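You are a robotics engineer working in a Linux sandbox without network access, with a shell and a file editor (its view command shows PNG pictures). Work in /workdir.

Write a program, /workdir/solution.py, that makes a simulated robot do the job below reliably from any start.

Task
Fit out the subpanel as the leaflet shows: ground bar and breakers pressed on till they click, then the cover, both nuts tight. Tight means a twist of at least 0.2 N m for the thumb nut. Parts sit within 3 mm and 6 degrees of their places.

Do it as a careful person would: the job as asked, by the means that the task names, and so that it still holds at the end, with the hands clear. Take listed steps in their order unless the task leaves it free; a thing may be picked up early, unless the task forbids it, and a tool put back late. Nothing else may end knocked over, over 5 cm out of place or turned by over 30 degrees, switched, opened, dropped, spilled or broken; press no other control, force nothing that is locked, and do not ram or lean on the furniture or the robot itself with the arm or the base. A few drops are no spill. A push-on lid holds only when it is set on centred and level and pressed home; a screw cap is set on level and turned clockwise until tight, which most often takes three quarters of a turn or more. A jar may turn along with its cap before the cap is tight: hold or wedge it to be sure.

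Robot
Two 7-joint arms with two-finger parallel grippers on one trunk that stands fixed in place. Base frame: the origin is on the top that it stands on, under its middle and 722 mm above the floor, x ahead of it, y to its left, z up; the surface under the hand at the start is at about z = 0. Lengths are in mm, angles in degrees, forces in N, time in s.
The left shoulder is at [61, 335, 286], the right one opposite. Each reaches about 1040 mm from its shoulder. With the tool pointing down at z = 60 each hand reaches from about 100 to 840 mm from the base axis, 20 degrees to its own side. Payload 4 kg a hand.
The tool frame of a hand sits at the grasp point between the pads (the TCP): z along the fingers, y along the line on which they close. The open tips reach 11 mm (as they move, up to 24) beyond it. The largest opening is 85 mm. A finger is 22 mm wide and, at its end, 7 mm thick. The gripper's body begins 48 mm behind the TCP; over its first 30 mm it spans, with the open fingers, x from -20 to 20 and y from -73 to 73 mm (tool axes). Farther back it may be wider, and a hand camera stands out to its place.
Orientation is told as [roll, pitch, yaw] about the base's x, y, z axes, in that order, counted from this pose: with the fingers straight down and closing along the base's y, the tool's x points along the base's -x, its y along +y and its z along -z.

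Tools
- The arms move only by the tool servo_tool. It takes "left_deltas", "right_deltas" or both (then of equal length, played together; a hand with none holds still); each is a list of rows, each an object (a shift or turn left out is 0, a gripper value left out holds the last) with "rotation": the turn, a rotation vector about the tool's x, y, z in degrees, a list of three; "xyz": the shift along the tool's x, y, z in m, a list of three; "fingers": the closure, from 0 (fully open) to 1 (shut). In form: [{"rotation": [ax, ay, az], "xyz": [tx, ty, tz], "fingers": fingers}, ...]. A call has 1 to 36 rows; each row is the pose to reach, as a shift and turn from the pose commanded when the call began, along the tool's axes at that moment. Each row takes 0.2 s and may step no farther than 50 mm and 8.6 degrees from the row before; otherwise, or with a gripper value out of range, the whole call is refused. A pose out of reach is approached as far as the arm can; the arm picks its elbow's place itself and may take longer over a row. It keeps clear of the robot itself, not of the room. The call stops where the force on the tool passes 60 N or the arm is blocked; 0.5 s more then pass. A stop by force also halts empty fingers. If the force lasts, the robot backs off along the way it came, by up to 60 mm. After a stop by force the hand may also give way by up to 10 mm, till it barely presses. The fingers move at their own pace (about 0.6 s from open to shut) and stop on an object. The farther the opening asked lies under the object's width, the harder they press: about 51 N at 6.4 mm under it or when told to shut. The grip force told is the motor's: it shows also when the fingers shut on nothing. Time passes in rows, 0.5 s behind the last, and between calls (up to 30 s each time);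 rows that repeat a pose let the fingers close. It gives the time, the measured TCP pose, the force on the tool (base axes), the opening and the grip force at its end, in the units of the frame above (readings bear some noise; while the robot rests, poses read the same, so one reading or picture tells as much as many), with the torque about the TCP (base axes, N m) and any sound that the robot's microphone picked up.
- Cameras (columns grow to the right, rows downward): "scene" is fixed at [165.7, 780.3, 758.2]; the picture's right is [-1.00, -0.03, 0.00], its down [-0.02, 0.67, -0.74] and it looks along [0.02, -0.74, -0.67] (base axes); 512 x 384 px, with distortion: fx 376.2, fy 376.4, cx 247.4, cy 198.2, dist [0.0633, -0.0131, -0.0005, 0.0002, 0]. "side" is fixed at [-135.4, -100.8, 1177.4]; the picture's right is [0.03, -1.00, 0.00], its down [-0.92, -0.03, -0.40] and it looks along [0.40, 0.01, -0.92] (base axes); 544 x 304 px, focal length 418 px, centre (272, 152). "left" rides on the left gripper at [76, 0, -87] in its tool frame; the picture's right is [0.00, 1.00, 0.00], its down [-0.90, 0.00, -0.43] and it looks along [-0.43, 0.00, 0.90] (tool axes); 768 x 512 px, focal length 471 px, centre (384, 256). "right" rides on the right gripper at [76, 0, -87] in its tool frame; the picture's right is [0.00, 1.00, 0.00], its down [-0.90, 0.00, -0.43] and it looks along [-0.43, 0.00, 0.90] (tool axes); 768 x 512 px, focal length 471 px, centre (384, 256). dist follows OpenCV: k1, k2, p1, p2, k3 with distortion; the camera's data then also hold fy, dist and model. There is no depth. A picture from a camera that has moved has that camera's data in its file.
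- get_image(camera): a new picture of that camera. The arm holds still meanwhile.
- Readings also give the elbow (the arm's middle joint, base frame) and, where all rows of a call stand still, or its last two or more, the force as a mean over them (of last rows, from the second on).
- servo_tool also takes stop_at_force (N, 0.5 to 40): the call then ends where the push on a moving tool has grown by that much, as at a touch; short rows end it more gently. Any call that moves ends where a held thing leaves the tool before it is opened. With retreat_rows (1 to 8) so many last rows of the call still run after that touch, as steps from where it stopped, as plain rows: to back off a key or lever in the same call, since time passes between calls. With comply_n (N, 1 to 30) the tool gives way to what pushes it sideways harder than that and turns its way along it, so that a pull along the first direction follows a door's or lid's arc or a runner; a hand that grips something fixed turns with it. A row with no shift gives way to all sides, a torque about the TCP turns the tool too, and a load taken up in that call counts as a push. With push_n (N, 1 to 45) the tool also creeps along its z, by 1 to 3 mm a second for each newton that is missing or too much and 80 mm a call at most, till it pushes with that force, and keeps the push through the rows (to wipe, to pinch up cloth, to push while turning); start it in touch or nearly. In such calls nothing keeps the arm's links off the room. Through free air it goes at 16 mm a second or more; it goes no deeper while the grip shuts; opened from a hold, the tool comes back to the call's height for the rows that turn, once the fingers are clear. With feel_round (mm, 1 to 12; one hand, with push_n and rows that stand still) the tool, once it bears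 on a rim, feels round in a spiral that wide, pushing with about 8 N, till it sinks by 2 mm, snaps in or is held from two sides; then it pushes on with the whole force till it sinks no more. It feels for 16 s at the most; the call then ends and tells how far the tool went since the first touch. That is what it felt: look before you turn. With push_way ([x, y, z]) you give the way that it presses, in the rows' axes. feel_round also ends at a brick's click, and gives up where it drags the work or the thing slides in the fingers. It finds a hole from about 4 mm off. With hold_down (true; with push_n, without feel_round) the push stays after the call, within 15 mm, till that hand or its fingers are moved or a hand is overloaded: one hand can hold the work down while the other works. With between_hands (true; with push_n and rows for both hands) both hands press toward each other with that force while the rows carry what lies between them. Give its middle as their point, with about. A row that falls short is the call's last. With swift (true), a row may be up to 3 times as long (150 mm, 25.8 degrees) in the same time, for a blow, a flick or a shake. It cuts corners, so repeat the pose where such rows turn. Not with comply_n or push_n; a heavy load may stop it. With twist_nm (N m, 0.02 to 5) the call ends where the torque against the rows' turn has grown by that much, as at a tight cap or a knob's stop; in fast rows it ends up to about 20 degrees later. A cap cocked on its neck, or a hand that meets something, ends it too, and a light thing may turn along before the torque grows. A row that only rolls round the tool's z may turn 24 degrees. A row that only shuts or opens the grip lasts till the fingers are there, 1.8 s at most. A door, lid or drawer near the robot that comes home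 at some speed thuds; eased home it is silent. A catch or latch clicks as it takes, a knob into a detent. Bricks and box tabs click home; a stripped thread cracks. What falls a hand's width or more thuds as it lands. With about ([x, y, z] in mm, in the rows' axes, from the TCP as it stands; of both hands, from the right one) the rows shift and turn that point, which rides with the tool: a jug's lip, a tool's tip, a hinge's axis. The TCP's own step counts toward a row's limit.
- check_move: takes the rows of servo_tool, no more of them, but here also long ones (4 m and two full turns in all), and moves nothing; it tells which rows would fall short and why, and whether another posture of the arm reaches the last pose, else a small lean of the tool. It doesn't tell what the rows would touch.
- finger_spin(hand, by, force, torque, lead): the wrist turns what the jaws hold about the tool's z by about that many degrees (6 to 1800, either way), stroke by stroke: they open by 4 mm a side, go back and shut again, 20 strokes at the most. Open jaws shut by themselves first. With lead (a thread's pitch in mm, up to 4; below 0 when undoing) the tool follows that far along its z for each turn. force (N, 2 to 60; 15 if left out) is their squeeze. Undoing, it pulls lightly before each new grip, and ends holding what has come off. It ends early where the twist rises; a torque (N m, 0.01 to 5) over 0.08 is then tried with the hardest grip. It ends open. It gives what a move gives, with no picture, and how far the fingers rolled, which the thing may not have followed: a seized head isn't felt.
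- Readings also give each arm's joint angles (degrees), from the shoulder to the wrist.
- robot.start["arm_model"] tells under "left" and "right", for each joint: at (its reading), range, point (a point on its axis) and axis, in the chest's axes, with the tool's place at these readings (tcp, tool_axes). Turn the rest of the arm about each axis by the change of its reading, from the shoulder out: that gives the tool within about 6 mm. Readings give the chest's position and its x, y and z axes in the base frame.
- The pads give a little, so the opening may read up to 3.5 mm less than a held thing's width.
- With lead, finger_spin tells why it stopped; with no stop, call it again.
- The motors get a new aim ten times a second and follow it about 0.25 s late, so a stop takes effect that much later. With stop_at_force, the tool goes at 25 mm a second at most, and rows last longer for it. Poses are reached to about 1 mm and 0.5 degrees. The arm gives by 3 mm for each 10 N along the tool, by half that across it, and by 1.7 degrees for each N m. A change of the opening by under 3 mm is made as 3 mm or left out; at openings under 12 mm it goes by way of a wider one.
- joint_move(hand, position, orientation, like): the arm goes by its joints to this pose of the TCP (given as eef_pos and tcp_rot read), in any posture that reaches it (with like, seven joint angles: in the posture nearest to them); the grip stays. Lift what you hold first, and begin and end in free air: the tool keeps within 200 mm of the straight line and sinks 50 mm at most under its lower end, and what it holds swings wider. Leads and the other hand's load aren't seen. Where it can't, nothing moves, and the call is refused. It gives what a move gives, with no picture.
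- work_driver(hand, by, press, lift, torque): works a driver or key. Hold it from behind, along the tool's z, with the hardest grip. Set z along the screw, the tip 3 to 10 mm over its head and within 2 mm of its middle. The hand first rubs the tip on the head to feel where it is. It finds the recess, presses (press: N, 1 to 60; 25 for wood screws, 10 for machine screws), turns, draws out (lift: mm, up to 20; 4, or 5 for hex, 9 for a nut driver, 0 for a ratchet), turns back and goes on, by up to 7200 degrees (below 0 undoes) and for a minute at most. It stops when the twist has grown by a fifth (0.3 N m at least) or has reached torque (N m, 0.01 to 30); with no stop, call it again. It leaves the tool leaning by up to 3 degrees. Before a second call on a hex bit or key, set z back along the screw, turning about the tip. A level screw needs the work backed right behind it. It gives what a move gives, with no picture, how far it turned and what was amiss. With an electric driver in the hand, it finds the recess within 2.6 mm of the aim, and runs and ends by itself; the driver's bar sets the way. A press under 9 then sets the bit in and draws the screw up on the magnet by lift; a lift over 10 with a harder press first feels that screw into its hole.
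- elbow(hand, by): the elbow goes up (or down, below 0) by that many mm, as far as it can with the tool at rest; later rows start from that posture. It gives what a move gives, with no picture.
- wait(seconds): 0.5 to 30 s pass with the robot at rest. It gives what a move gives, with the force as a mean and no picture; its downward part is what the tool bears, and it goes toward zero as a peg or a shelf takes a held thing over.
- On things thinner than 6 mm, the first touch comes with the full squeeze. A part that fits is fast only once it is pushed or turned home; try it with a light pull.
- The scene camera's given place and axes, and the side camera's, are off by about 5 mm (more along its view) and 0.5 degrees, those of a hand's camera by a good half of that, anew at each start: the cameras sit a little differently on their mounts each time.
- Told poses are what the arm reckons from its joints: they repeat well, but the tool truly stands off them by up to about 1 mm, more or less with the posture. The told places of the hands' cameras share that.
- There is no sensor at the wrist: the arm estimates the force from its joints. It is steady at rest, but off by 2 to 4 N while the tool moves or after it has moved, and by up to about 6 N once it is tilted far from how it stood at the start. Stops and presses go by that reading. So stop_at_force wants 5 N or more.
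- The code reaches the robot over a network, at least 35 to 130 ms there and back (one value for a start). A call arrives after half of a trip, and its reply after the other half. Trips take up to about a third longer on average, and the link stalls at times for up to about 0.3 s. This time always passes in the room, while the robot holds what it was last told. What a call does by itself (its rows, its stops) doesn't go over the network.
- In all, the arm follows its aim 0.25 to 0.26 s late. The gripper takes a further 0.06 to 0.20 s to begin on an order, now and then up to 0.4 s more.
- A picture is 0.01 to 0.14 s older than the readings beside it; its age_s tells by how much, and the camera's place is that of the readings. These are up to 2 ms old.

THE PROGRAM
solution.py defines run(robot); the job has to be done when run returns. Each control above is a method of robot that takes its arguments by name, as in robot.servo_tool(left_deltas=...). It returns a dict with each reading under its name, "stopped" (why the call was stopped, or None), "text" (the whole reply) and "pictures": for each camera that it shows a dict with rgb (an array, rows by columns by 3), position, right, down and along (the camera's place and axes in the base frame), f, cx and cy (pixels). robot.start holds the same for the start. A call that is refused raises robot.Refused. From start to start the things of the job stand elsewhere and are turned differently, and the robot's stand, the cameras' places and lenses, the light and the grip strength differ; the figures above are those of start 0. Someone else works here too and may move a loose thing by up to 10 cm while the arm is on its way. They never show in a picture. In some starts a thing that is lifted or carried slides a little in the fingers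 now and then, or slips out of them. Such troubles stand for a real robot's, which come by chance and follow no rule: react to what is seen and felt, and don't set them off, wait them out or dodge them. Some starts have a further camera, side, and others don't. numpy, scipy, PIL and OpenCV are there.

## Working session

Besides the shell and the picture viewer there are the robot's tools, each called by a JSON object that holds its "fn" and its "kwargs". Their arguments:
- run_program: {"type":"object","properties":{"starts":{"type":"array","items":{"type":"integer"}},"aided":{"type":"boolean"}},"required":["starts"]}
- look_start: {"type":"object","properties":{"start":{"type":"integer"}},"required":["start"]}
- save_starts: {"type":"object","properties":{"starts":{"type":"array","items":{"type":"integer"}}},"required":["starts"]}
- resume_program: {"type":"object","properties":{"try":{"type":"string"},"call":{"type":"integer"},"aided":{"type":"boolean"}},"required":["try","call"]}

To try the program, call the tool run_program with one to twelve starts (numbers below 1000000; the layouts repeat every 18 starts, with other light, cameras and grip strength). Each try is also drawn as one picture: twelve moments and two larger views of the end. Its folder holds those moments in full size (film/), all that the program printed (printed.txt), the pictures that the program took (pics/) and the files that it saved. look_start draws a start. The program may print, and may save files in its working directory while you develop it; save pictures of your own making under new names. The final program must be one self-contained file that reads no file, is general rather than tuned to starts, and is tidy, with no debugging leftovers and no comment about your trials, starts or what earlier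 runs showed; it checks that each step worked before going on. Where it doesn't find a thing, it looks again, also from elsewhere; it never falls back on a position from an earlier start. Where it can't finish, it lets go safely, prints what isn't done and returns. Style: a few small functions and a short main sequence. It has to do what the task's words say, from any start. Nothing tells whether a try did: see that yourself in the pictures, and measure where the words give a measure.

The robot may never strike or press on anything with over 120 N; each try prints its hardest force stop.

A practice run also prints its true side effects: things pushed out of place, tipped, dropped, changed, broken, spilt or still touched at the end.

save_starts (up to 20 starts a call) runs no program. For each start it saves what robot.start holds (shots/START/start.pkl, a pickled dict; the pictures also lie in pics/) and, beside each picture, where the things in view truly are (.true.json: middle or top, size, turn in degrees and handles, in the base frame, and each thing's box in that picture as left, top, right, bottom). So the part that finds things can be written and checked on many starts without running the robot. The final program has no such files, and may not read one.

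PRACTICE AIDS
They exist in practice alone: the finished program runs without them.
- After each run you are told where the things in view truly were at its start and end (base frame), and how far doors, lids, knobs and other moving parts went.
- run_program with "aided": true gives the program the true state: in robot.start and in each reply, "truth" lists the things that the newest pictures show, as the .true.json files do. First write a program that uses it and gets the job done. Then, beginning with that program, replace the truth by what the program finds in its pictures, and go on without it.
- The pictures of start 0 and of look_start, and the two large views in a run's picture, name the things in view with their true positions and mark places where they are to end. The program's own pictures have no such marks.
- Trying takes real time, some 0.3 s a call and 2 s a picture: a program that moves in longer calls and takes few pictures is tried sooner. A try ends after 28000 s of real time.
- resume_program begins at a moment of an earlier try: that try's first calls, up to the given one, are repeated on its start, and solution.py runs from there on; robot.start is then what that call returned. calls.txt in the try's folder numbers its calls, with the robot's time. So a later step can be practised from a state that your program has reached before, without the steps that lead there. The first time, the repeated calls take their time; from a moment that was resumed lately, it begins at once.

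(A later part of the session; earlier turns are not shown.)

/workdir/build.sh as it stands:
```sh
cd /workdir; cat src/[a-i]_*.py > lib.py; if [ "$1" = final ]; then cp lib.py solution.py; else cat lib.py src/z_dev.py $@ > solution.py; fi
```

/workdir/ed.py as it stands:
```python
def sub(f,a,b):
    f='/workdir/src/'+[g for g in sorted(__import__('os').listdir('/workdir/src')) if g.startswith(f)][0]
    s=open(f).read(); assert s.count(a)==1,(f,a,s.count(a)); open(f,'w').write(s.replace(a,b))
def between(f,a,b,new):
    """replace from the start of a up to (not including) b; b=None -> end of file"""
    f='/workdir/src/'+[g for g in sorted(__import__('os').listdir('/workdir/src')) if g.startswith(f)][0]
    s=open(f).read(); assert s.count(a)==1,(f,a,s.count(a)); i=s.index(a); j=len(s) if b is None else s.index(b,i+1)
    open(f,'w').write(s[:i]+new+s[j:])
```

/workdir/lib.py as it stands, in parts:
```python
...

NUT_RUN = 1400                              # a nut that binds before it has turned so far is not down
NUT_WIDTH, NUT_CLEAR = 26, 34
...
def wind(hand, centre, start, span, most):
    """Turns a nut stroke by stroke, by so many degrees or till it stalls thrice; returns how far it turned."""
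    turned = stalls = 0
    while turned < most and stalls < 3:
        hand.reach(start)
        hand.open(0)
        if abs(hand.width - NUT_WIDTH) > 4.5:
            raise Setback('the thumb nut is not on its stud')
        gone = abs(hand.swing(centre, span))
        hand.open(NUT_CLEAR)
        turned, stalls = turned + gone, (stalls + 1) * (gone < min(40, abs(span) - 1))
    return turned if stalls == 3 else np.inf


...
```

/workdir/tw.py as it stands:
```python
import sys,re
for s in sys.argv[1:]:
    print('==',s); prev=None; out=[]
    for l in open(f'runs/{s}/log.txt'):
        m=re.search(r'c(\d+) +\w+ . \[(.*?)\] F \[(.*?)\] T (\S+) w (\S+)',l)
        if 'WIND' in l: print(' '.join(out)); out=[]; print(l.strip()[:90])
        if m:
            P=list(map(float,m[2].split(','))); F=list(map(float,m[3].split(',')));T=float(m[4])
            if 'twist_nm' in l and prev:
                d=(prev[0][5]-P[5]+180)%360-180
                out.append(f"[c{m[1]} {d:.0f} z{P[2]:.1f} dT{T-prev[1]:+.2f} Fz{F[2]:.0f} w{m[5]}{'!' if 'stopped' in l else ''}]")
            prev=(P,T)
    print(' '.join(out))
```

```bash
cd /workdir; cat /tmp/t8.txt | cut -c1-330; for s in 8 26 14 32 17 1 20 39 46; do echo == $s; grep -E "WIND|PRINT|heard" runs/016_start$s/log.txt | cut -c1-150; done; python3 tw.py 016_start17 016_start39 | cut -c1-1300
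```

```text
0 53s 22 moves grou: l32+y30/60[14s] l12-x45/45 l12+z0/0 | 40 A: l72+x45/45 l42+z0/0 | 20 A: r72+z45/45 l42+z0/0 | 20 A: r48+x15/15[10s] l72+x30/60 l42+z0/0 | 20 A: l48+x15/15 l72+x30/60 l42+z0/0 | 15 A: l72+x45/45 l42+z0/0 | 15 A: l72+x45/45 l42+z0/0 | 15 A: l72+x45/45 l42+z0/0 | cove: r12+z0/0 | thum: l26+z0/0 | thum: l26+z0/0
1 91s 24 moves grou: l32+y45/45[14s] l12-x30/60 l12+z0/0 | 40 A: r72+x30/60 l42+z0/0 | 20 A: l72+x30/60[6s] l42+z0/0 | 20 A: r72+x0/0 l72+x45/45 r42+z0/0 | 20 A: r72+x0/0[40s] r72+x30/60 r42+z0/0 | 15 A: l72+x30/60 l42+z0/0 | 15 A: r72+x45/45 l42+z0/0 | 15 A: l48+x0/0 l72+x45/45 l42+z0/0 | cove: r12+z3/0 | thum: r26+z0/0 | thum:
2 81s 23 moves grou: r32+y30/60[23s] l12+x30/60 l12+z0/0 | 40 A: l72+x30/60 r42+z0/0 | 20 A: l72+x30/60 r42+z0/0 | 20 A: l72+x45/45 l42+z0/0 | 20 A: l48+x0/0[6s] l72+x45/45 l42+z0/0 | 15 A: l72+x30/60 l42+z0/0 | 15 A: r48+x0/0[6s] l72+x45/45 l42+z0/0 | 15 A: r72+x15/15[7s] l72+x45/45 l42+z0/0 | cove: r12+z3/0 | thum: r26+z0/0[7s
3 146s 21 moves grou: r32+y30/60[73s] l12+x45/45 l12+z0/0 | 40 A: l72+x30/60[7s] l42+z0/0 | 20 A: l72+x45/45[6s] l42+z0/0 | 20 A: r72+x45/45 l42+z0/0 | 20 A: r48+x0/0[24s] l72+x45/45 l42+z0/0 | 15 A: r72+x45/45 l42+z0/0 | 15 A: l72+x30/60 l42+z8/8 | 15 A: r72+x30/60 r42+z0/0 | cove: r12+z4/0 | thum: l26+z0/0 | thum: r26+z0/0
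4 39s 23 moves grou: l32+y30/60[18s] l12+x45/45 l12+z0/0 | 40 A: l72+x45/45 l42+z0/0 | 20 A: l72+x60/30 l42+z0/0 | 20 A: r72+x30/60 r42+z0/0 | 20 A: l72+x30/60 l42+z0/0 | 15 A: l72+x15/15 l72+x45/45 l42+z0/0 | 15 A: l48+x15/15 l72+x30/60 l42+z0/0 | 15 A: l48+x15/15 l72+x45/45 l42+z0/0 | cove: r12+z2/0 | thum: l26+z0/0 | thum: r2
5 78s 23 moves grou: l32+y45/45[7s] l12+x30/60 l12+z0/0 | 40 A: r72+x30/60 l42+z0/0 | 20 A: l72+x30/60 l42+z0/0 | 20 A: l72+x45/45 l42+z0/0 | 20 A: l72+x0/0[26s] l72+x45/45 l42+z0/0 | 15 A: r72+x30/60 l42+z0/0 | 15 A: l72+x15/15[26s] l72+x30/60 l42+z0/0 | 15 A: l72+x15/15 r72+x45/45 l42+z0/0 | cove: r12+z2/0 | thum: r26+z0/0 | t
6 47s 24 moves grou: l32+y30/60[14s] r12+x45/45 r12+z0/0 | 40 A: l72+x0/0 l72+x45/45 l42+z0/0 | 20 A: l72+x30/60 l42+z0/0 | 20 A: l72+x45/45 l42+z0/0 | 20 A: l72+x30/60 l42+z0/0 | 15 A: l72+x30/60 l42+z0/0 | 15 A: l48+x30/30[15s] l72+x45/45 l42+z0/0 | 15 A: l72+x0/0 l72+x45/45 l42+z0/0 | cove: l12+z3/0 | thum: r26+z0/0 | thum: r
7 55s 21 moves grou: l32+y45/45[15s] l12-x30/60 l12+z0/0 | 40 A: l72+x45/45 l42+z0/0 | 20 A: r42+z0/0 | 20 A: l72+x45/45 l42+z0/0 | 20 A: l48+x15/15 l72+x60/30 l42+z0/0 | 15 A: l72+x45/45 l42+z0/0 | 15 A: l72+x60/30 l42+z0/0 | 15 A: l72+x0/0[21s] l72+x45/45 l42+z0/0 | cove: l12+z0/0 | thum: l26+z0/0 | thum: l26+z0/0
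8 55s 26 moves grou: r32+y30/60 r12-x45/45 l12+z0/0 | 40 A: r72+x45/45 r42+z0/0 | 20 A: r72+x30/60 r42+z0/0 | 20 A: r72+x45/45 r42+z0/0 | 20 A: l48+x0/0 r72+x45/45 r42+z0/0 | 15 A: l72+x0/0[29s] r72+x30/60 r42+z0/0 | 15 A: r48+x15/15 r72+x30/60 r42+z0/0 | 15 A: r72+x0/0 l72+x45/45 r42+z0/0 | cove: r12+z39/40 l12+z0/0 | thum: l26
9 101s 25 moves grou: l32+y15/15[17s] l32+y45/45[17s] l12+x30/60 l12+z0/0 | 40 A: l72+x45/45 l42+z0/0 | 20 A: l72+x45/45 l42+z0/0 | 20 A: l72+x45/45 l42+z0/0 | 20 A: l72+x15/15 l72+x45/45 l42+z0/0 | 15 A: l72+x0/0[24s] l72+x45/45 l42+z0/0 | 15 A: l48+x15/15[25s] r72+x45/45 r42+z0/0 | 15 A: r72+x0/0 r72+x45/45 l42+z0/0 | cove: r1
10 41s 25 moves grou: r32+y45/45[16s] l12+x45/45 r12+z0/0 | 40 A: r72+x45/45 l42+z0/0 | 20 A: l72+x30/60 r42+z0/0 | 20 A: r72+x0/0 r72+x30/60 l42+z0/0 | 20 A: l72+x15/15 r72+x45/45 r42+z0/0 | 15 A: l72+x45/45 l42+z0/0 | 15 A: l72+x15/15 l72+x60/30 r42+z0/0 | 15 A: r72+x15/15 l72+x45/45 r42+z0/0 | cove: r12+z4/0 | thum: l26+z0/0 
11 19s 20 moves grou: r32+y45/45[6s] l12-x45/45 r12+z0/0 | 40 A: r72+x30/60 l42+z0/0 | 20 A: l72+x30/60 l42+z0/0 | 20 A: l72+x45/45 l42+z0/0 | 20 A: r72+x30/60 l42+z0/0 | 15 A: r72+x30/60 l42+z0/0 | 15 A: l72+x45/45 l42+z8/8 | 15 A: l72+x30/60 l42+z8/8 | cove: r12+z4/0 | thum: l26+z0/0 | thum: r26+z0/0
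12 18s 19 moves grou: l32+y45/45 l12-x30/60 l12+z0/0 | 40 A: r72+x30/60 l42+z0/0 | 20 A: l42+z0/0 | 20 A: r72+x30/60 l42+z0/0 | 20 A: l72+x45/45 l42+z0/0 | 15 A: r42+z0/0 | 15 A: l72+x45/45 l42+z0/0 | 15 A: l72+x0/0 l72+x30/60 l42+z0/0 | cove: r12+z4/0 | thum: r26+z0/0 | thum: l26+z0/0
13 36s 22 moves grou: l32+y30/60[15s] l12-x30/60 l12+z0/0 | 40 A: l48+x0/0 l72+x45/45 l42+z0/0 | 20 A: r42+z0/0 | 20 A: l72+x0/0 l72+x30/60 l42+z0/0 | 20 A: r48+x15/15 l72+x30/60 l42+z0/0 | 15 A: r72+x30/60 l42+z0/0 | 15 A: l72+x45/45 l42+z0/0 | 15 A: r72+x30/60 l42+z0/0 | cove: r12+z0/0 | thum: l26+z0/0 | thum: r26+z0/0
14 19s 24 moves grou: r32+y30/60 l12+x45/45 l12+z0/0 | 40 A: r72+x45/45 r42+z0/0 | 20 A: r72+x45/45 l42+z0/0 | 20 A: l72+x45/45 r42+z0/0 | 20 A: l48+x0/0 r72+x45/45 r42+z0/0 | 15 A: r72+x30/60 r42+z0/0 | 15 A: r48+x0/0 l72+x45/45 r42+z0/0 | 15 A: r72+x0/0 r72+x30/60 r42+z8/8 | cove: r59+z30/30 r12+z0/0 | thum: r26+z0/0 | thum: r
15 41s 24 moves grou: l32+y30/60[15s] r12-x45/45 r12+z0/0 | 40 A: l72+x30/60 r42+z0/0 | 20 A: l72+x30/60 r42+z0/0 | 20 A: r48+x0/0[6s] r72+x30/60 r42+z0/0 | 20 A: l48+x15/15 l72+x45/45 r42+z0/0 | 15 A: l72+x30/60 r42+z0/0 | 15 A: l72+x30/60 l42+z0/0 | 15 A: l72+x30/60 l42+z0/0 | cove: l12+z0/0 | thum: l26+z30/30 l26+z0/0 | thum:
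16 48s 22 moves grou: CRAMPl32+y23/23[14s] l32+y45/45[13s] l12-x30/60 r12+z0/0 | 40 A: l72+x45/45 l42+z0/0 | 20 A: r72+x60/30 l42+z0/0 | 20 A: l72+x45/45 r42+z0/0 | 20 A: r48+x15/15 l72+x45/45 r42+z0/0 | 15 A: r72+x30/60 r42+z0/0 | 15 A: l72+x45/45 l42+z0/0 | 15 A: l72+x30/60 l42+z0/0 | cove: r12+z4/0 | thum: r26+z0/0 | thum: l2
17 21s 25 moves grou: l32+y45/45 r12+x45/45 l12+z0/0 | 40 A: l48+x0/0 l72+x30/60 l42+z0/0 | 20 A: r72+x30/60 r42+z0/0 | 20 A: l72+x30/60 l42+z0/0 | 20 A: r48+x0/0 r72+x30/60 r42+z0/0 | 15 A: r72+x45/45 r42+z0/0 | 15 A: r48+x0/0 l72+x45/45 r42+z0/0 | 15 A: r72+x15/15 r72+x45/45 r42+z8/8 | cove: r59+z40/40 l12+z0/0 | thum: r26+z0/
== 8
   498 c192 WIND [451.4, -2.0, 104.6, 0.0, 0.0, 120.0] 120 3000 2153.66
   842 c334 WIND [707.8, -2.0, 104.7, 0.0, 5.0, -159.7] 100 3000 2171.67
   843 c335 PRINT The subpanel is fitted out.
== 26
   494 c190 WIND [450.9, -0.2, 103.7, -0.0, 0.0, 120.0] 120 3000 2172.91
   823 c324 WIND [709.3, -2.7, 103.9, 0.0, 5.0, -99.7] 110 3000 2171.72
   825 c325 PRINT The subpanel is fitted out.
== 14
   466 c181 WIND [501.1, -50.7, 103.4, -0.0, 0.0, -59.8] 120 3000 2160.4
   786 c333 WIND [757.5, -54.3, 103.3, 0.0, 10.0, -119.8] 80 3000 2174.11
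   788 c334 PRINT The subpanel is fitted out.
== 32
   476 c185 WIND [500.8, -49.6, 103.9, 0.0, 0.0, -30.0] 120 3000 2173.1
   787 c325 WIND [757.1, -52.7, 103.2, 0.0, 10.0, -120.0] 80 3000 2176.12
   789 c326 PRINT The subpanel is fitted out.
== 17
   463 c185 WIND [501.1, -49.5, 102.7, 0.0, 0.0, -30.1] 120 3000 2189.5
   774 c328 WIND [757.4, -53.6, 102.4, 0.0, 10.0, -120.0] 80 3000 2174.83
   775 c329 PRINT The subpanel is fitted out.
== 1
   266 c123 PRINT Setback: the thumb nut does not lie as expected.
   540 c230 WIND [299.9, -50.4, 103.1, 0.0, -0.0, -150.0] 120 3000 2184.4
   858 c360 WIND [300.8, -308.5, 103.7, 0.0, -0.0, -149.7] 120 3000 2192.6
   859 c361 PRINT The subpanel is fitted out.
== 20
   496 c207 WIND [249.5, -1.1, 103.9, 0.0, 0.0, -89.8] 120 3000 2173.62
   772 c315 WIND [248.9, -259.8, 104.1, 0.0, -0.0, 180.0] 120 3000 2176.8
   773 c316 PRINT The subpanel is fitted out.
== 39
   226 c93 PRINT Setback: the fingers missed the cover.
   254 c104 PRINT Setback: the cover does not lie as expected.
   596 c242 WIND [299.7, -152.2, 103.6, 0.0, -0.0, 60.0] 110 3000 2173.99
   885 c354 WIND [300.2, -409.2, 102.8, 0.0, 0.0, 129.7] 120 3000 2208.2
   886 c355 PRINT The subpanel is fitted out.
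== 46
   514 c203 WIND [248.4, -107.3, 102.6, 0.0, -0.0, 135.1] 120 3000 2174.9
   829 c328 WIND [430.1, -288.9, 102.8, 0.0, -0.0, -20.0] 120 3000 2191.0
   830 c329 PRINT The subpanel is fitted out.
== 016_start17
[c100 120 z102.5 dT+0.11 Fz-0 w26.9] [c104 120 z102.4 dT-0.10 Fz0 w26.9] [c108 121 z101.8 dT+0.07 Fz1 w26.9] [c112 24 z102.7 dT+0.30 Fz-0 w26.9!] [c116 120 z102.8 dT+0.02 Fz-0 w26.9] [c120 120 z102.2 dT+0.07 Fz-0 w26.9] [c124 120 z102.4 dT+0.01 Fz-0 w26.9] [c128 120 z103.0 dT+0.08 Fz-1 w26.9] [c132 120 z103.2 dT+0.00 Fz2 w26.5] [c136 120 z102.5 dT+0.01 Fz-1 w26.5] [c140 120 z102.6 dT-0.02 Fz-1 w26.5] [c144 120 z102.1 dT-0.02 Fz-0 w26.5] [c148 120 z102.5 dT-0.16 Fz-1 w26.5] [c152 120 z102.8 dT-0.02 Fz-0 w26.5] [c156 120 z102.4 dT+0.05 Fz-0 w26.0] [c160 120 z102.2 dT+0.01 Fz0 w26.0] [c164 120 z102.7 dT+0.01 Fz0 w26.0] [c168 115 z102.5 dT+0.30 Fz-1 w26.0!] [c172 101 z102.1 dT-0.16 Fz-0 w26.0!] [c176 9 z102.8 dT-0.11 Fz0 w26.0!] [c180 8 z102.8 dT-0.28 Fz-0 w26.0!] [c184 14 z102.4 dT-0.23 Fz-1 w26.0!]
463 c185 WIND [501.1, -49.5, 102.7, 0.0, 0.0, -30.1] 120 3000 2189.5
[c207 80 z101.8 dT+0.01 Fz-1 w26.9] [c211 80 z102.1 dT+0.10 Fz-0 w26.0] [c215 80 z102.9 dT-0.02 Fz2 w26.9] [c219 80 z102.3 dT-0.01 Fz-0 w26.9] [c223 80 z102.1 dT-0.09 Fz-1 w26.0] [c227 80 z101.6 dT-0.12 Fz-0 w26.9] [c231 80 z102.8 dT-0.14 Fz1 w26.9] [c235 80 z102.5 dT-0.13 Fz0 w26.0] [c239 80 z101.6 dT-0.02 Fz-1 w26.9] [c243 80 z102.1 dT-0.06 Fz-1 w26.9] [c247 80 z102.7 dT+0.05 Fz1 w26.0] [c251 80 z102.6 dT+0.11 Fz1 w26.9] [c255 80 z102.0 dT+0.05 Fz-1 w26.9] [c259 80 z102.5 dT-0.12 Fz1 w26.0] [c263 80 z102.5 dT+0.00 Fz0 w26.9] [c267 80 z101.9 dT+0.11 Fz-0 w26.9] [c271 80 z101.5 dT-0.11 Fz-0 w26.0] [c275 80 z102.1 dT+0.10 Fz-1 w26.9] [c279 80 z102.4 dT-0.13 Fz-1 w26.9] [c283 80 z102.3 dT+0.06 Fz-0 w26.0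] [c287 80 z102.5 dT+0.02 Fz0 w26.9] [c291 80 z102.5 dT-0.27 Fz-0 w26.9] [c295 80 z102.7 dT+0.02 Fz0 w26.0] [c299 80 z102.6 dT+0.27 Fz-1 w26.9] [c303 70 z102.3 dT+0.24 Fz-0 w26.9!] [c307 80 z100.8 dT+0.06 Fz-6 w26.9] [c311 23 z102.2 dT+0.26 Fz-1 w26.9!] [c315 51 z102.7 dT+0.05 Fz-0 w26.5!] [c319 11 z102.6 dT-0.01 Fz-1 w26.5!] [c323 8 z102.7 dT-0.25 Fz-0 w26.0!] [c327 12 z102.7 dT-0.28 Fz-1 w26.0!]
774 c328 WIND [757.4, -53.6, 102.4, 0.0, 10.0, -120.0] 80 3000 2174.83

== 016_start39
[c153 110 z103.7 dT-0.21 Fz0 w26.8] [c157 107 z103.8 dT-0.05 Fz1 w26.8!] [c161 110 z103.4 dT-0.05 Fz2 w26.4] [c165 110 z103.3 dT+0.13 Fz-0 w26.8] [c169 110 z103.1 dT+0.06 Fz1 w26.4] [c173 110 z103.2 dT-0.08 Fz-1 w26.4] [c177 110 z103.0 dT+0.00 Fz2 w26.8] [c181 110 z103.2 dT+0.09 Fz2 w26.8] [c185 110 z103.4 dT+0.06 Fz-0 w26.4] [c189 110 z103.3 dT-0.22 Fz0 w26.8] [c193 110 z103.2 dT+0.21 Fz1 w26.8] [c197 110 z103.2 dT-0.28 Fz2 w26.4] [c201 110 z103.6 dT-0.17 Fz-1 w26.8] [c205 110 z103.4 dT+0.27 Fz1 w26.8] [c209 110 z103.2 dT+0.12 Fz0 w26.0] [c213 110 z103.6 dT+0.08 Fz-0 w26.8] [c217 110 z103.2 dT+0.28 Fz1 w26.8] [c221 110 z103.4 dT+0.08 Fz-1 w26.0] [c225 110 z103.3 dT-0.13 Fz1 w26.8] [c229 84 z103.6 dT-0.22 Fz0 w26.0!] [c233 2 z103.6 dT-0.26 Fz1 w26.4!] [c237 1 z103.9 dT-0.53 Fz1 w26.0!] [c241 2 z103.8 dT-0.43 Fz-1 w26.0!]
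596 c242 WIND [299.7, -152.2, 103.6, 0.0, -0.0, 60.0] 110 3000 2173.99
[c269 120 z102.2 dT+0.18 Fz2 w26.8] [c273 120 z102.0 dT-0.03 Fz2 w26.8] [c277 120 z102.4 dT+0.13 Fz1 w26.8] [c281 120 z102.3 dT+0.11 Fz1 w26.8] [c285 120 z102.3 dT+0.11 Fz-0 w26.8] [c289 120 z102.0 dT+0.04 Fz1 w26.8] [c293 120 z102.4 dT+0.11 Fz0 w26.8] [c297 102 z102.8 dT+0.17 Fz0 w26.8!] [c301 120 z102.1 dT+0.22 Fz1 w26.0] [c305 120 z102.2 dT+0.12 Fz1 w26.0] [c309 101 z102.6 dT+0.26 Fz1 w26.0!] [c313 120 z102.5 dT-0.05 Fz0 w26.8] [c317 120 z102.3 dT+0.05 Fz0 w26.8] [c321 45 z102.7 dT+0.18 Fz0 w26.8!] [c325 120 z102.1 dT-0.02 Fz1 w26.4] [c329 120 z102.3 dT+0.00 Fz0 w26.4] [c333 120 z102.3 dT+0.03 Fz-0 w26.4] [c337 120 z102.2 dT-0.12 Fz0 w26.4] [c341 119 z102.3 dT-0.08 Fz0 w26.4!] [c345 11 z103.1 dT-0.31 Fz0 w26.0!] [c349 15 z103.1 dT-0.45 Fz1 w26.0!] [c353 17 z103.0 dT-0.40 Fz1 w26.0!]
885 c354 WIND [300.2, -409.2, 102.8, 0.0, 0.0, 129.7] 120 3000 2208.2
```

```bash
cd /workdir && cat > e.py <<'E'
from ed import *
sub('i','NUT_RUN = 1400 ','NUT_RUN = 1700 ')
sub('i','by so many degrees or till it stalls thrice; returns how far it turned."""','by so many degrees at most; returns after how many it stalls, or inf."""')
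sub('i','stalls < 3:','stalls < 4:')
sub('i','stalls == 3 ','stalls == 4 ')
E
python3 e.py
sh build.sh; rm -rf src_v4; cp -r src src_v4; python3 -c "import lib"
```

```text
(no output)
```

{"fn": "run_program", "kwargs": {"starts": [98,104,106,107,99,105,90,93,94,95,101,103]}}

```text
start 98: the program ran to its end; ended at 2163 s after 982 calls; force stops 0; side effects: none; picture: runs/017_start98/film.png
truly, at the start (base frame, mm): panel cover middle [881.0, -68.0, 19.0], turned 3.0 degrees; forty amp breaker middle [183.0, -45.0, 25.0], turned -110.0 degrees; twenty amp breaker middle [118.0, -202.0, 12.0], turned 167.0 degrees; twenty amp breaker middle [406.0, -226.0, 12.0], turned -66.0 degrees; fifteen amp breaker middle [575.0, 152.0, 12.0], turned -109.0 degrees; twenty amp breaker middle [375.0, 65.0, 12.0], turned -83.0 degrees; fifteen amp breaker middle [112.0, 202.0, 12.0], turned -68.0 degrees; fifteen amp breaker middle [368.0, 340.0, 12.0], turned 90.0 degrees; ground bar middle [253.0, 99.0, 8.0], turned 159.0 degrees; thumb nut middle [98.0, 10.0, 9.0], turned -92.0 degrees; thumb nut middle [80.0, -117.0, 9.0], turned 165.0 degrees; subpanel leaflet middle [651.0, 336.0, 133.0], turned -4.0 degrees
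truly, at the end (base frame, mm): panel cover middle [579.0, 0.0, 78.0], turned 0.0 degrees; forty amp breaker middle [504.0, -26.0, 53.0], turned 0.0 degrees; twenty amp breaker middle [567.0, -26.0, 53.0], turned 0.0 degrees; twenty amp breaker middle [542.0, -26.0, 53.0], turned 0.0 degrees; fifteen amp breaker middle [593.0, -26.0, 53.0], turned 0.0 degrees; twenty amp breaker middle [618.0, -26.0, 53.0], turned 0.0 degrees; fifteen amp breaker middle [669.0, -26.0, 53.0], turned 0.0 degrees; fifteen amp breaker middle [643.0, -26.0, 53.0], turned 0.0 degrees; ground bar middle [580.0, 50.0, 20.0], turned 180.0 degrees; thumb nut middle [709.0, 0.0, 77.0], turned -176.0 degrees; thumb nut middle [451.0, 0.0, 77.0], turned 65.0 degrees
The subpanel is fitted out. 2156.6

start 104: the program ran to its end; ended at 2035 s after 953 calls; force stops 0; side effects: none; picture: runs/017_start104/film.png
truly, at the start (base frame, mm): panel cover middle [882.0, -202.0, 24.0], turned -82.0 degrees; forty amp breaker middle [422.0, -279.0, 25.0], turned -115.0 degrees; twenty amp breaker middle [288.0, -277.0, 12.0], turned -101.0 degrees; twenty amp breaker middle [684.0, 102.0, 12.0], turned 173.0 degrees; fifteen amp breaker middle [280.0, 59.0, 12.0], turned 11.0 degrees; twenty amp breaker middle [126.0, -68.0, 12.0], turned 153.0 degrees; fifteen amp breaker middle [432.0, -29.0, 12.0], turned 123.0 degrees; fifteen amp breaker middle [237.0, 186.0, 12.0], turned -60.0 degrees; ground bar middle [428.0, 82.0, 8.0], turned 180.0 degrees; thumb nut middle [445.0, -190.0, 9.0], turned -95.0 degrees; thumb nut middle [357.0, -147.0, 9.0], turned 118.0 degrees; subpanel leaflet middle [680.0, 298.0, 133.0], turned -7.0 degrees
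truly, at the end (base frame, mm): panel cover middle [629.0, -51.0, 78.0], turned 0.0 degrees; forty amp breaker middle [554.0, -76.0, 53.0], turned 0.0 degrees; twenty amp breaker middle [591.0, -76.0, 53.0], turned 0.0 degrees; twenty amp breaker middle [668.0, -76.0, 53.0], turned 0.0 degrees; fifteen amp breaker middle [643.0, -76.0, 53.0], turned 0.0 degrees; twenty amp breaker middle [617.0, -76.0, 53.0], turned 0.0 degrees; fifteen amp breaker middle [693.0, -76.0, 53.0], turned 0.0 degrees; fifteen amp breaker middle [719.0, -76.0, 53.0], turned 0.0 degrees; ground bar middle [630.0, 0.0, 20.0], turned 0.0 degrees; thumb nut middle [501.0, -50.0, 77.0], turned -130.0 degrees; thumb nut middle [759.0, -50.0, 77.0], turned 39.0 degrees
The subpanel is fitted out. 2028.6

start 106: the program ran to its end; ended at 2172 s after 983 calls; force stops 0; side effects: none; picture: runs/017_start106/film.png
truly, at the start (base frame, mm): panel cover middle [344.0, -420.0, 21.0], turned -38.0 degrees; forty amp breaker middle [542.0, 356.0, 25.0], turned 86.0 degrees; twenty amp breaker middle [146.0, 223.0, 12.0], turned -60.0 degrees; twenty amp breaker middle [434.0, 159.0, 12.0], turned -116.0 degrees; fifteen amp breaker middle [477.0, 455.0, 12.0], turned 158.0 degrees; twenty amp breaker middle [460.0, -31.0, 12.0], turned 98.0 degrees; fifteen amp breaker middle [359.0, 352.0, 12.0], turned -153.0 degrees; fifteen amp breaker middle [441.0, 236.0, 12.0], turned -18.0 degrees; ground bar middle [192.0, 433.0, 8.0], turned -107.0 degrees; thumb nut middle [364.0, 479.0, 9.0], turned 139.0 degrees; thumb nut middle [350.0, 246.0, 9.0], turned 112.0 degrees; subpanel leaflet middle [658.0, 32.0, 133.0], turned -84.0 degrees
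truly, at the end (base frame, mm): panel cover middle [300.0, -30.0, 78.0], turned -90.0 degrees; forty amp breaker middle [274.0, 46.0, 53.0], turned -90.0 degrees; twenty amp breaker middle [274.0, -68.0, 53.0], turned -90.0 degrees; twenty amp breaker middle [274.0, -17.0, 53.0], turned -90.0 degrees; fifteen amp breaker middle [274.0, -119.0, 53.0], turned -90.0 degrees; twenty amp breaker middle [274.0, 8.0, 53.0], turned -90.0 degrees; fifteen amp breaker middle [274.0, -93.0, 53.0], turned -90.0 degrees; fifteen amp breaker middle [274.0, -43.0, 53.0], turned -90.0 degrees; ground bar middle [350.0, -30.0, 20.0], turned 90.0 degrees; thumb nut middle [300.0, -159.0, 77.0], turned -19.0 degrees; thumb nut middle [300.0, 99.0, 77.0], turned -48.0 degrees
The subpanel is fitted out. 2167.2

start 107: the program ran to its end; ended at 2052 s after 993 calls; force stops 0; side effects: none; picture: runs/017_start107/film.png
truly, at the start (base frame, mm): panel cover middle [927.0, -162.0, 24.0], turned -56.0 degrees; forty amp breaker middle [140.0, -94.0, 25.0], turned 43.0 degrees; twenty amp breaker middle [312.0, -252.0, 12.0], turned -132.0 degrees; twenty amp breaker middle [336.0, 215.0, 12.0], turned 112.0 degrees; fifteen amp breaker middle [327.0, 81.0, 12.0], turned -17.0 degrees; twenty amp breaker middle [503.0, -204.0, 12.0], turned 163.0 degrees; fifteen amp breaker middle [148.0, 72.0, 12.0], turned 6.0 degrees; fifteen amp breaker middle [447.0, 63.0, 12.0], turned -111.0 degrees; ground bar middle [229.0, 208.0, 8.0], turned -84.0 degrees; thumb nut middle [311.0, 6.0, 9.0], turned 33.0 degrees; thumb nut middle [360.0, -74.0, 9.0], turned -175.0 degrees
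truly, at the end (base frame, mm): panel cover middle [630.0, -51.0, 78.0], turned 0.0 degrees; forty amp breaker middle [554.0, -76.0, 53.0], turned 0.0 degrees; twenty amp breaker middle [592.0, -76.0, 53.0], turned 0.0 degrees; twenty amp breaker middle [617.0, -76.0, 53.0], turned 0.0 degrees; fifteen amp breaker middle [643.0, -76.0, 53.0], turned 0.0 degrees; twenty amp breaker middle [668.0, -76.0, 53.0], turned 0.0 degrees; fifteen amp breaker middle [719.0, -76.0, 53.0], turned 0.0 degrees; fifteen amp breaker middle [693.0, -76.0, 53.0], turned 0.0 degrees; ground bar middle [630.0, 0.0, 20.0], turned 0.0 degrees; thumb nut middle [759.0, -50.0, 77.0], turned -64.0 degrees; thumb nut middle [501.0, -50.0, 77.0], turned 124.0 degrees
The subpanel is fitted out. 2046.3

start 99: the program ran to its end; ended at 2068 s after 934 calls; force stops 0; side effects: none; picture: runs/017_start99/film.png
truly, at the start (base frame, mm): panel cover middle [297.0, -412.0, 24.0], turned -159.0 degrees; forty amp breaker middle [211.0, 356.0, 25.0], turned 167.0 degrees; twenty amp breaker middle [333.0, 407.0, 12.0], turned -6.0 degrees; twenty amp breaker middle [477.0, -195.0, 12.0], turned -126.0 degrees; fifteen amp breaker middle [218.0, 219.0, 12.0], turned -20.0 degrees; twenty amp breaker middle [515.0, 177.0, 12.0], turned 83.0 degrees; fifteen amp breaker middle [486.0, 77.0, 12.0], turned 4.0 degrees; fifteen amp breaker middle [382.0, 184.0, 12.0], turned 76.0 degrees; ground bar middle [163.0, 72.0, 8.0], turned -50.0 degrees; thumb nut middle [326.0, 292.0, 9.0], turned 165.0 degrees; thumb nut middle [298.0, 150.0, 9.0], turned 164.0 degrees; subpanel leaflet middle [678.0, -39.0, 133.0], turned -91.0 degrees; batten rest middle [261.0, -349.0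, 6.0], turned -65.0 degrees
truly, at the end (base frame, mm): panel cover middle [299.0, -81.0, 78.0], turned -90.0 degrees; forty amp breaker middle [274.0, -4.0, 53.0], turned -90.0 degrees; twenty amp breaker middle [274.0, -118.0, 53.0], turned -90.0 degrees; twenty amp breaker middle [274.0, -42.0, 53.0], turned -90.0 degrees; fifteen amp breaker middle [274.0, -169.0, 53.0], turned -90.0 degrees; twenty amp breaker middle [274.0, -67.0, 53.0], turned -90.0 degrees; fifteen amp breaker middle [274.0, -93.0, 53.0], turned -90.0 degrees; fifteen amp breaker middle [274.0, -144.0, 53.0], turned -90.0 degrees; ground bar middle [350.0, -80.0, 20.0], turned 90.0 degrees; thumb nut middle [300.0, -209.0, 77.0], turned 61.0 degrees; thumb nut middle [300.0, 49.0, 77.0], turned 43.0 degrees
The subpanel is fitted out. 2062.8

start 105: the program ran to its end; ended at 1960 s after 931 calls; force stops 0; side effects: none; picture: runs/017_start105/film.png
truly, at the start (base frame, mm): panel cover middle [247.0, -28.0, 24.0], turned -173.0 degrees; forty amp breaker middle [177.0, 693.0, 25.0], turned 108.0 degrees; twenty amp breaker middle [257.0, 451.0, 12.0], turned 153.0 degrees; twenty amp breaker middle [445.0, 211.0, 12.0], turned -75.0 degrees; fifteen amp breaker middle [451.0, 401.0, 12.0], turned -105.0 degrees; twenty amp breaker middle [284.0, 563.0, 12.0], turned 97.0 degrees; fifteen amp breaker middle [412.0, 487.0, 12.0], turned 150.0 degrees; fifteen amp breaker middle [448.0, 652.0, 12.0], turned -39.0 degrees; ground bar middle [568.0, 468.0, 8.0], turned 35.0 degrees; thumb nut middle [66.0, 497.0, 9.0], turned -22.0 degrees; thumb nut middle [115.0, 558.0, 9.0], turned -72.0 degrees; batten rest middle [241.0, -59.0, 6.0], turned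 -75.0 degrees; subpanel leaflet middle [644.0, 125.0, 133.0], turned -82.0 degrees
truly, at the end (base frame, mm): panel cover middle [301.0, 221.0, 78.0], turned -90.0 degrees; forty amp breaker middle [274.0, 296.0, 53.0], turned -90.0 degrees; twenty amp breaker middle [274.0, 182.0, 53.0], turned -90.0 degrees; twenty amp breaker middle [274.0, 233.0, 53.0], turned -89.0 degrees; fifteen amp breaker middle [274.0, 207.0, 53.0], turned -90.0 degrees; twenty amp breaker middle [274.0, 258.0, 53.0], turned -89.0 degrees; fifteen amp breaker middle [274.0, 157.0, 53.0], turned -90.0 degrees; fifteen amp breaker middle [274.0, 131.0, 53.0], turned -90.0 degrees; ground bar middle [350.0, 220.0, 20.0], turned 90.0 degrees; thumb nut middle [300.0, 349.0, 77.0], turned -138.0 degrees; thumb nut middle [300.0, 91.0, 77.0], turned 127.0 degrees
The subpanel is fitted out. 1955.0

start 90: the program ran to its end; ended at 2704 s after 1232 calls; force stops 0; side effects: none; picture: runs/017_start90/film.png
truly, at the start (base frame, mm): panel cover middle [303.0, -480.0, 24.0], turned 26.0 degrees; forty amp breaker middle [394.0, 351.0, 25.0], turned 162.0 degrees; twenty amp breaker middle [270.0, -8.0, 37.0], turned 68.0 degrees; twenty amp breaker middle [134.0, 32.0, 12.0], turned 96.0 degrees; fifteen amp breaker middle [453.0, -34.0, 12.0], turned -130.0 degrees; twenty amp breaker middle [288.0, 377.0, 12.0], turned -79.0 degrees; fifteen amp breaker middle [134.0, 181.0, 12.0], turned 170.0 degrees; fifteen amp breaker middle [333.0, 146.0, 12.0], turned -135.0 degrees; ground bar middle [516.0, 103.0, 8.0], turned 116.0 degrees; thumb nut middle [531.0, 210.0, 9.0], turned -15.0 degrees; thumb nut middle [397.0, 245.0, 9.0], turned -66.0 degrees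; subpanel leaflet middle [670.0, -195.0, 133.0], turned -94.0 degrees; batten rest middle [364.0, -507.0, 6.0], turned -63.0 degrees
truly, at the end (base frame, mm): panel cover middle [301.0, -180.0, 78.0], turned -90.0 degrees; forty amp breaker middle [274.0, -104.0, 53.0], turned -90.0 degrees; twenty amp breaker middle [274.0, -142.0, 53.0], turned -90.0 degrees; twenty amp breaker middle [274.0, -167.0, 53.0], turned -90.0 degrees; fifteen amp breaker middle [274.0, -193.0, 53.0], turned -90.0 degrees; twenty amp breaker middle [274.0, -218.0, 53.0], turned -90.0 degrees; fifteen amp breaker middle [274.0, -269.0, 53.0], turned -90.0 degrees; fifteen amp breaker middle [274.0, -243.0, 53.0], turned -90.0 degrees; ground bar middle [350.0, -180.0, 20.0], turned 90.0 degrees; thumb nut middle [300.0, -51.0, 77.0], turned 161.0 degrees; thumb nut middle [300.0, -309.0, 77.0], turned 0.0 degrees
The subpanel is fitted out. 2698.2

start 93: the program ran to its end; ended at 2012 s after 927 calls; force stops 0; side effects: none; picture: runs/017_start93/film.png
truly, at the start (base frame, mm): panel cover middle [318.0, -605.0, 21.0], turned 111.0 degrees; forty amp breaker middle [342.0, -53.0, 25.0], turned 137.0 degrees; twenty amp breaker middle [596.0, 36.0, 12.0], turned -62.0 degrees; twenty amp breaker middle [70.0, 108.0, 12.0], turned 163.0 degrees; fifteen amp breaker middle [470.0, -148.0, 12.0], turned -100.0 degrees; twenty amp breaker middle [91.0, -94.0, 12.0], turned 180.0 degrees; fifteen amp breaker middle [391.0, 87.0, 12.0], turned -105.0 degrees; fifteen amp breaker middle [240.0, 158.0, 12.0], turned -85.0 degrees; ground bar middle [241.0, 17.0, 8.0], turned 77.0 degrees; thumb nut middle [213.0, -102.0, 9.0], turned 123.0 degrees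; thumb nut middle [462.0, -26.0, 9.0], turned -168.0 degrees; subpanel leaflet middle [669.0, -320.0, 133.0], turned -95.0 degrees; batten rest middle [327.0, -542.0, 6.0], turned -65.0 degrees
truly, at the end (base frame, mm): panel cover middle [299.0, -280.0, 78.0], turned -90.0 degrees; forty amp breaker middle [274.0, -204.0, 53.0], turned -90.0 degrees; twenty amp breaker middle [274.0, -267.0, 53.0], turned -90.0 degrees; twenty amp breaker middle [274.0, -318.0, 53.0], turned -90.0 degrees; fifteen amp breaker middle [274.0, -293.0, 53.0], turned -90.0 degrees; twenty amp breaker middle [274.0, -242.0, 53.0], turned -90.0 degrees; fifteen amp breaker middle [274.0, -369.0, 53.0], turned -90.0 degrees; fifteen amp breaker middle [274.0, -343.0, 53.0], turned -90.0 degrees; ground bar middle [350.0, -280.0, 20.0], turned 90.0 degrees; thumb nut middle [300.0, -151.0, 77.0], turned 42.0 degrees; thumb nut middle [300.0, -409.0, 77.0], turned 62.0 degrees
The subpanel is fitted out. 2006.4

start 94: the program ran to its end; ended at 2009 s after 914 calls; force stops 0; side effects: none; picture: runs/017_start94/film.png
truly, at the start (base frame, mm): panel cover middle [363.0, -372.0, 22.0], turned 3.0 degrees; forty amp breaker middle [473.0, 452.0, 25.0], turned 137.0 degrees; twenty amp breaker middle [470.0, 113.0, 12.0], turned -75.0 degrees; twenty amp breaker middle [449.0, -98.0, 12.0], turned -116.0 degrees; fifteen amp breaker middle [260.0, 275.0, 12.0], turned -22.0 degrees; twenty amp breaker middle [483.0, 319.0, 12.0], turned -29.0 degrees; fifteen amp breaker middle [602.0, 193.0, 12.0], turned 1.0 degrees; fifteen amp breaker middle [284.0, 445.0, 12.0], turned 27.0 degrees; ground bar middle [120.0, 205.0, 8.0], turned -124.0 degrees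; thumb nut middle [276.0, 172.0, 9.0], turned -34.0 degrees; thumb nut middle [374.0, 125.0, 9.0], turned 112.0 degrees; subpanel leaflet middle [660.0, -92.0, 133.0], turned -86.0 degrees; batten rest middle [410.0, -391.0, 6.0], turned -87.0 degrees
truly, at the end (base frame, mm): panel cover middle [299.0, -80.0, 78.0], turned -90.0 degrees; forty amp breaker middle [274.0, -4.0, 53.0], turned -90.0 degrees; twenty amp breaker middle [274.0, -67.0, 53.0], turned -90.0 degrees; twenty amp breaker middle [274.0, -42.0, 53.0], turned -90.0 degrees; fifteen amp breaker middle [274.0, -93.0, 53.0], turned -90.0 degrees; twenty amp breaker middle [274.0, -118.0, 53.0], turned -90.0 degrees; fifteen amp breaker middle [274.0, -143.0, 53.0], turned -90.0 degrees; fifteen amp breaker middle [274.0, -169.0, 53.0], turned -90.0 degrees; ground bar middle [350.0, -80.0, 20.0], turned 90.0 degrees; thumb nut middle [300.0, -209.0, 77.0], turned -174.0 degrees; thumb nut middle [300.0, 49.0, 77.0], turned 5.0 degrees
The subpanel is fitted out. 2003.8

start 95: the program ran to its end; ended at 2265 s after 1019 calls; force stops 0; side effects: none; picture: runs/017_start95/film.png
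truly, at the start (base frame, mm): panel cover middle [314.0, -500.0, 23.0], turned -176.0 degrees; forty amp breaker middle [157.0, 207.0, 25.0], turned 45.0 degrees; twenty amp breaker middle [524.0, 130.0, 12.0], turned 4.0 degrees; twenty amp breaker middle [381.0, 181.0, 12.0], turned 82.0 degrees; fifteen amp breaker middle [184.0, 61.0, 12.0], turned 117.0 degrees; twenty amp breaker middle [454.0, 2.0, 12.0], turned 159.0 degrees; fifteen amp breaker middle [313.0, 62.0, 12.0], turned -44.0 degrees; fifteen amp breaker middle [363.0, 301.0, 12.0], turned -34.0 degrees; ground bar middle [575.0, 246.0, 8.0], turned 158.0 degrees; thumb nut middle [191.0, 340.0, 9.0], turned 146.0 degrees; thumb nut middle [291.0, 161.0, 9.0], turned -36.0 degrees; subpanel leaflet middle [647.0, -232.0, 133.0], turned -91.0 degrees
truly, at the end (base frame, mm): panel cover middle [300.0, -180.0, 78.0], turned -90.0 degrees; forty amp breaker middle [274.0, -104.0, 53.0], turned -90.0 degrees; twenty amp breaker middle [274.0, -167.0, 53.0], turned -90.0 degrees; twenty amp breaker middle [274.0, -142.0, 53.0], turned -90.0 degrees; fifteen amp breaker middle [274.0, -244.0, 53.0], turned -90.0 degrees; twenty amp breaker middle [274.0, -218.0, 53.0], turned -90.0 degrees; fifteen amp breaker middle [274.0, -193.0, 53.0], turned -90.0 degrees; fifteen amp breaker middle [274.0, -269.0, 53.0], turned -90.0 degrees; ground bar middle [350.0, -180.0, 20.0], turned 90.0 degrees; thumb nut middle [300.0, -309.0, 77.0], turned 39.0 degrees; thumb nut middle [300.0, -51.0, 77.0], turned 163.0 degrees
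The subpanel is fitted out. 2259.9

start 101: the program ran to its end; ended at 10 s after 5 calls; force stops 0; side effects: none; picture: runs/017_start101/film.png
truly, at the start (base frame, mm): panel cover middle [268.0, -650.0, 21.0], turned -54.0 degrees; forty amp breaker middle [261.0, 67.0, 25.0], turned -83.0 degrees; twenty amp breaker middle [148.0, 200.0, 12.0], turned 95.0 degrees; twenty amp breaker middle [369.0, 27.0, 12.0], turned 141.0 degrees; fifteen amp breaker middle [159.0, 71.0, 12.0], turned 89.0 degrees; twenty amp breaker middle [450.0, 231.0, 12.0], turned -21.0 degrees; fifteen amp breaker middle [452.0, -319.0, 12.0], turned -146.0 degrees; fifteen amp breaker middle [536.0, 109.0, 12.0], turned 104.0 degrees; ground bar middle [459.0, -115.0, 8.0], turned -55.0 degrees; thumb nut middle [133.0, -90.0, 9.0], turned 67.0 degrees; thumb nut middle [486.0, -4.0, 9.0], turned -22.0 degrees; subpanel leaflet middle [665.0, -306.0, 133.0], turned -94.0 degrees; batten rest middle [338.0, -577.0, 6.0], turned -94.0 degrees
truly, at the end (base frame, mm): panel cover middle [268.0, -650.0, 21.0], turned -54.0 degrees; forty amp breaker middle [261.0, 67.0, 25.0], turned -83.0 degrees; twenty amp breaker middle [148.0, 200.0, 12.0], turned 95.0 degrees; twenty amp breaker middle [369.0, 27.0, 12.0], turned 141.0 degrees; fifteen amp breaker middle [159.0, 71.0, 12.0], turned 89.0 degrees; twenty amp breaker middle [450.0, 231.0, 12.0], turned -21.0 degrees; fifteen amp breaker middle [452.0, -319.0, 12.0], turned -146.0 degrees; fifteen amp breaker middle [536.0, 109.0, 12.0], turned 104.0 degrees; ground bar middle [459.0, -115.0, 8.0], turned -55.0 degrees; thumb nut middle [133.0, -90.0, 9.0], turned 67.0 degrees; thumb nut middle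 [486.0, -4.0, 9.0], turned -22.0 degrees
Not done: the left hand did not arrive: it fell short; not fitted: ground bar, 40 A breaker, 20 A breaker, 20 A breaker, 20 A breaker, 15 A breaker, 15 A breaker, 15 A breaker, cover, thumb nut, thumb nut 1.4

start 103: the program ran to its end; ended at 1914 s after 889 calls; force stops 0; side effects: none; picture: runs/017_start103/film.png
truly, at the start (base frame, mm): panel cover middle [320.0, -398.0, 24.0], turned 38.0 degrees; forty amp breaker middle [288.0, 469.0, 25.0], turned -85.0 degrees; twenty amp breaker middle [237.0, 353.0, 12.0], turned 34.0 degrees; twenty amp breaker middle [202.0, 104.0, 37.0], turned -82.0 degrees; fifteen amp breaker middle [97.0, 147.0, 12.0], turned 141.0 degrees; twenty amp breaker middle [456.0, -75.0, 12.0], turned -6.0 degrees; fifteen amp breaker middle [386.0, 204.0, 12.0], turned -33.0 degrees; fifteen amp breaker middle [431.0, 388.0, 12.0], turned 41.0 degrees; ground bar middle [565.0, 191.0, 8.0], turned -148.0 degrees; thumb nut middle [416.0, 55.0, 9.0], turned 140.0 degrees; thumb nut middle [282.0, 205.0, 9.0], turned 142.0 degrees; subpanel leaflet middle [655.0, -124.0, 133.0], turned -78.0 degrees
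truly, at the end (base frame, mm): panel cover middle [299.0, -79.0, 78.0], turned -90.0 degrees; forty amp breaker middle [274.0, -4.0, 53.0], turned -90.0 degrees; twenty amp breaker middle [274.0, -118.0, 53.0], turned -90.0 degrees; twenty amp breaker middle [274.0, -42.0, 53.0], turned -90.0 degrees; fifteen amp breaker middle [274.0, -143.0, 53.0], turned -90.0 degrees; twenty amp breaker middle [274.0, -67.0, 53.0], turned -90.0 degrees; fifteen amp breaker middle [274.0, -93.0, 53.0], turned -90.0 degrees; fifteen amp breaker middle [274.0, -169.0, 53.0], turned -90.0 degrees; ground bar middle [350.0, -80.0, 20.0], turned 90.0 degrees; thumb nut middle [300.0, 49.0, 77.0], turned 26.0 degrees; thumb nut middle [300.0, -209.0, 77.0], turned -94.0 degrees
The subpanel is fitted out. 1909.1
```

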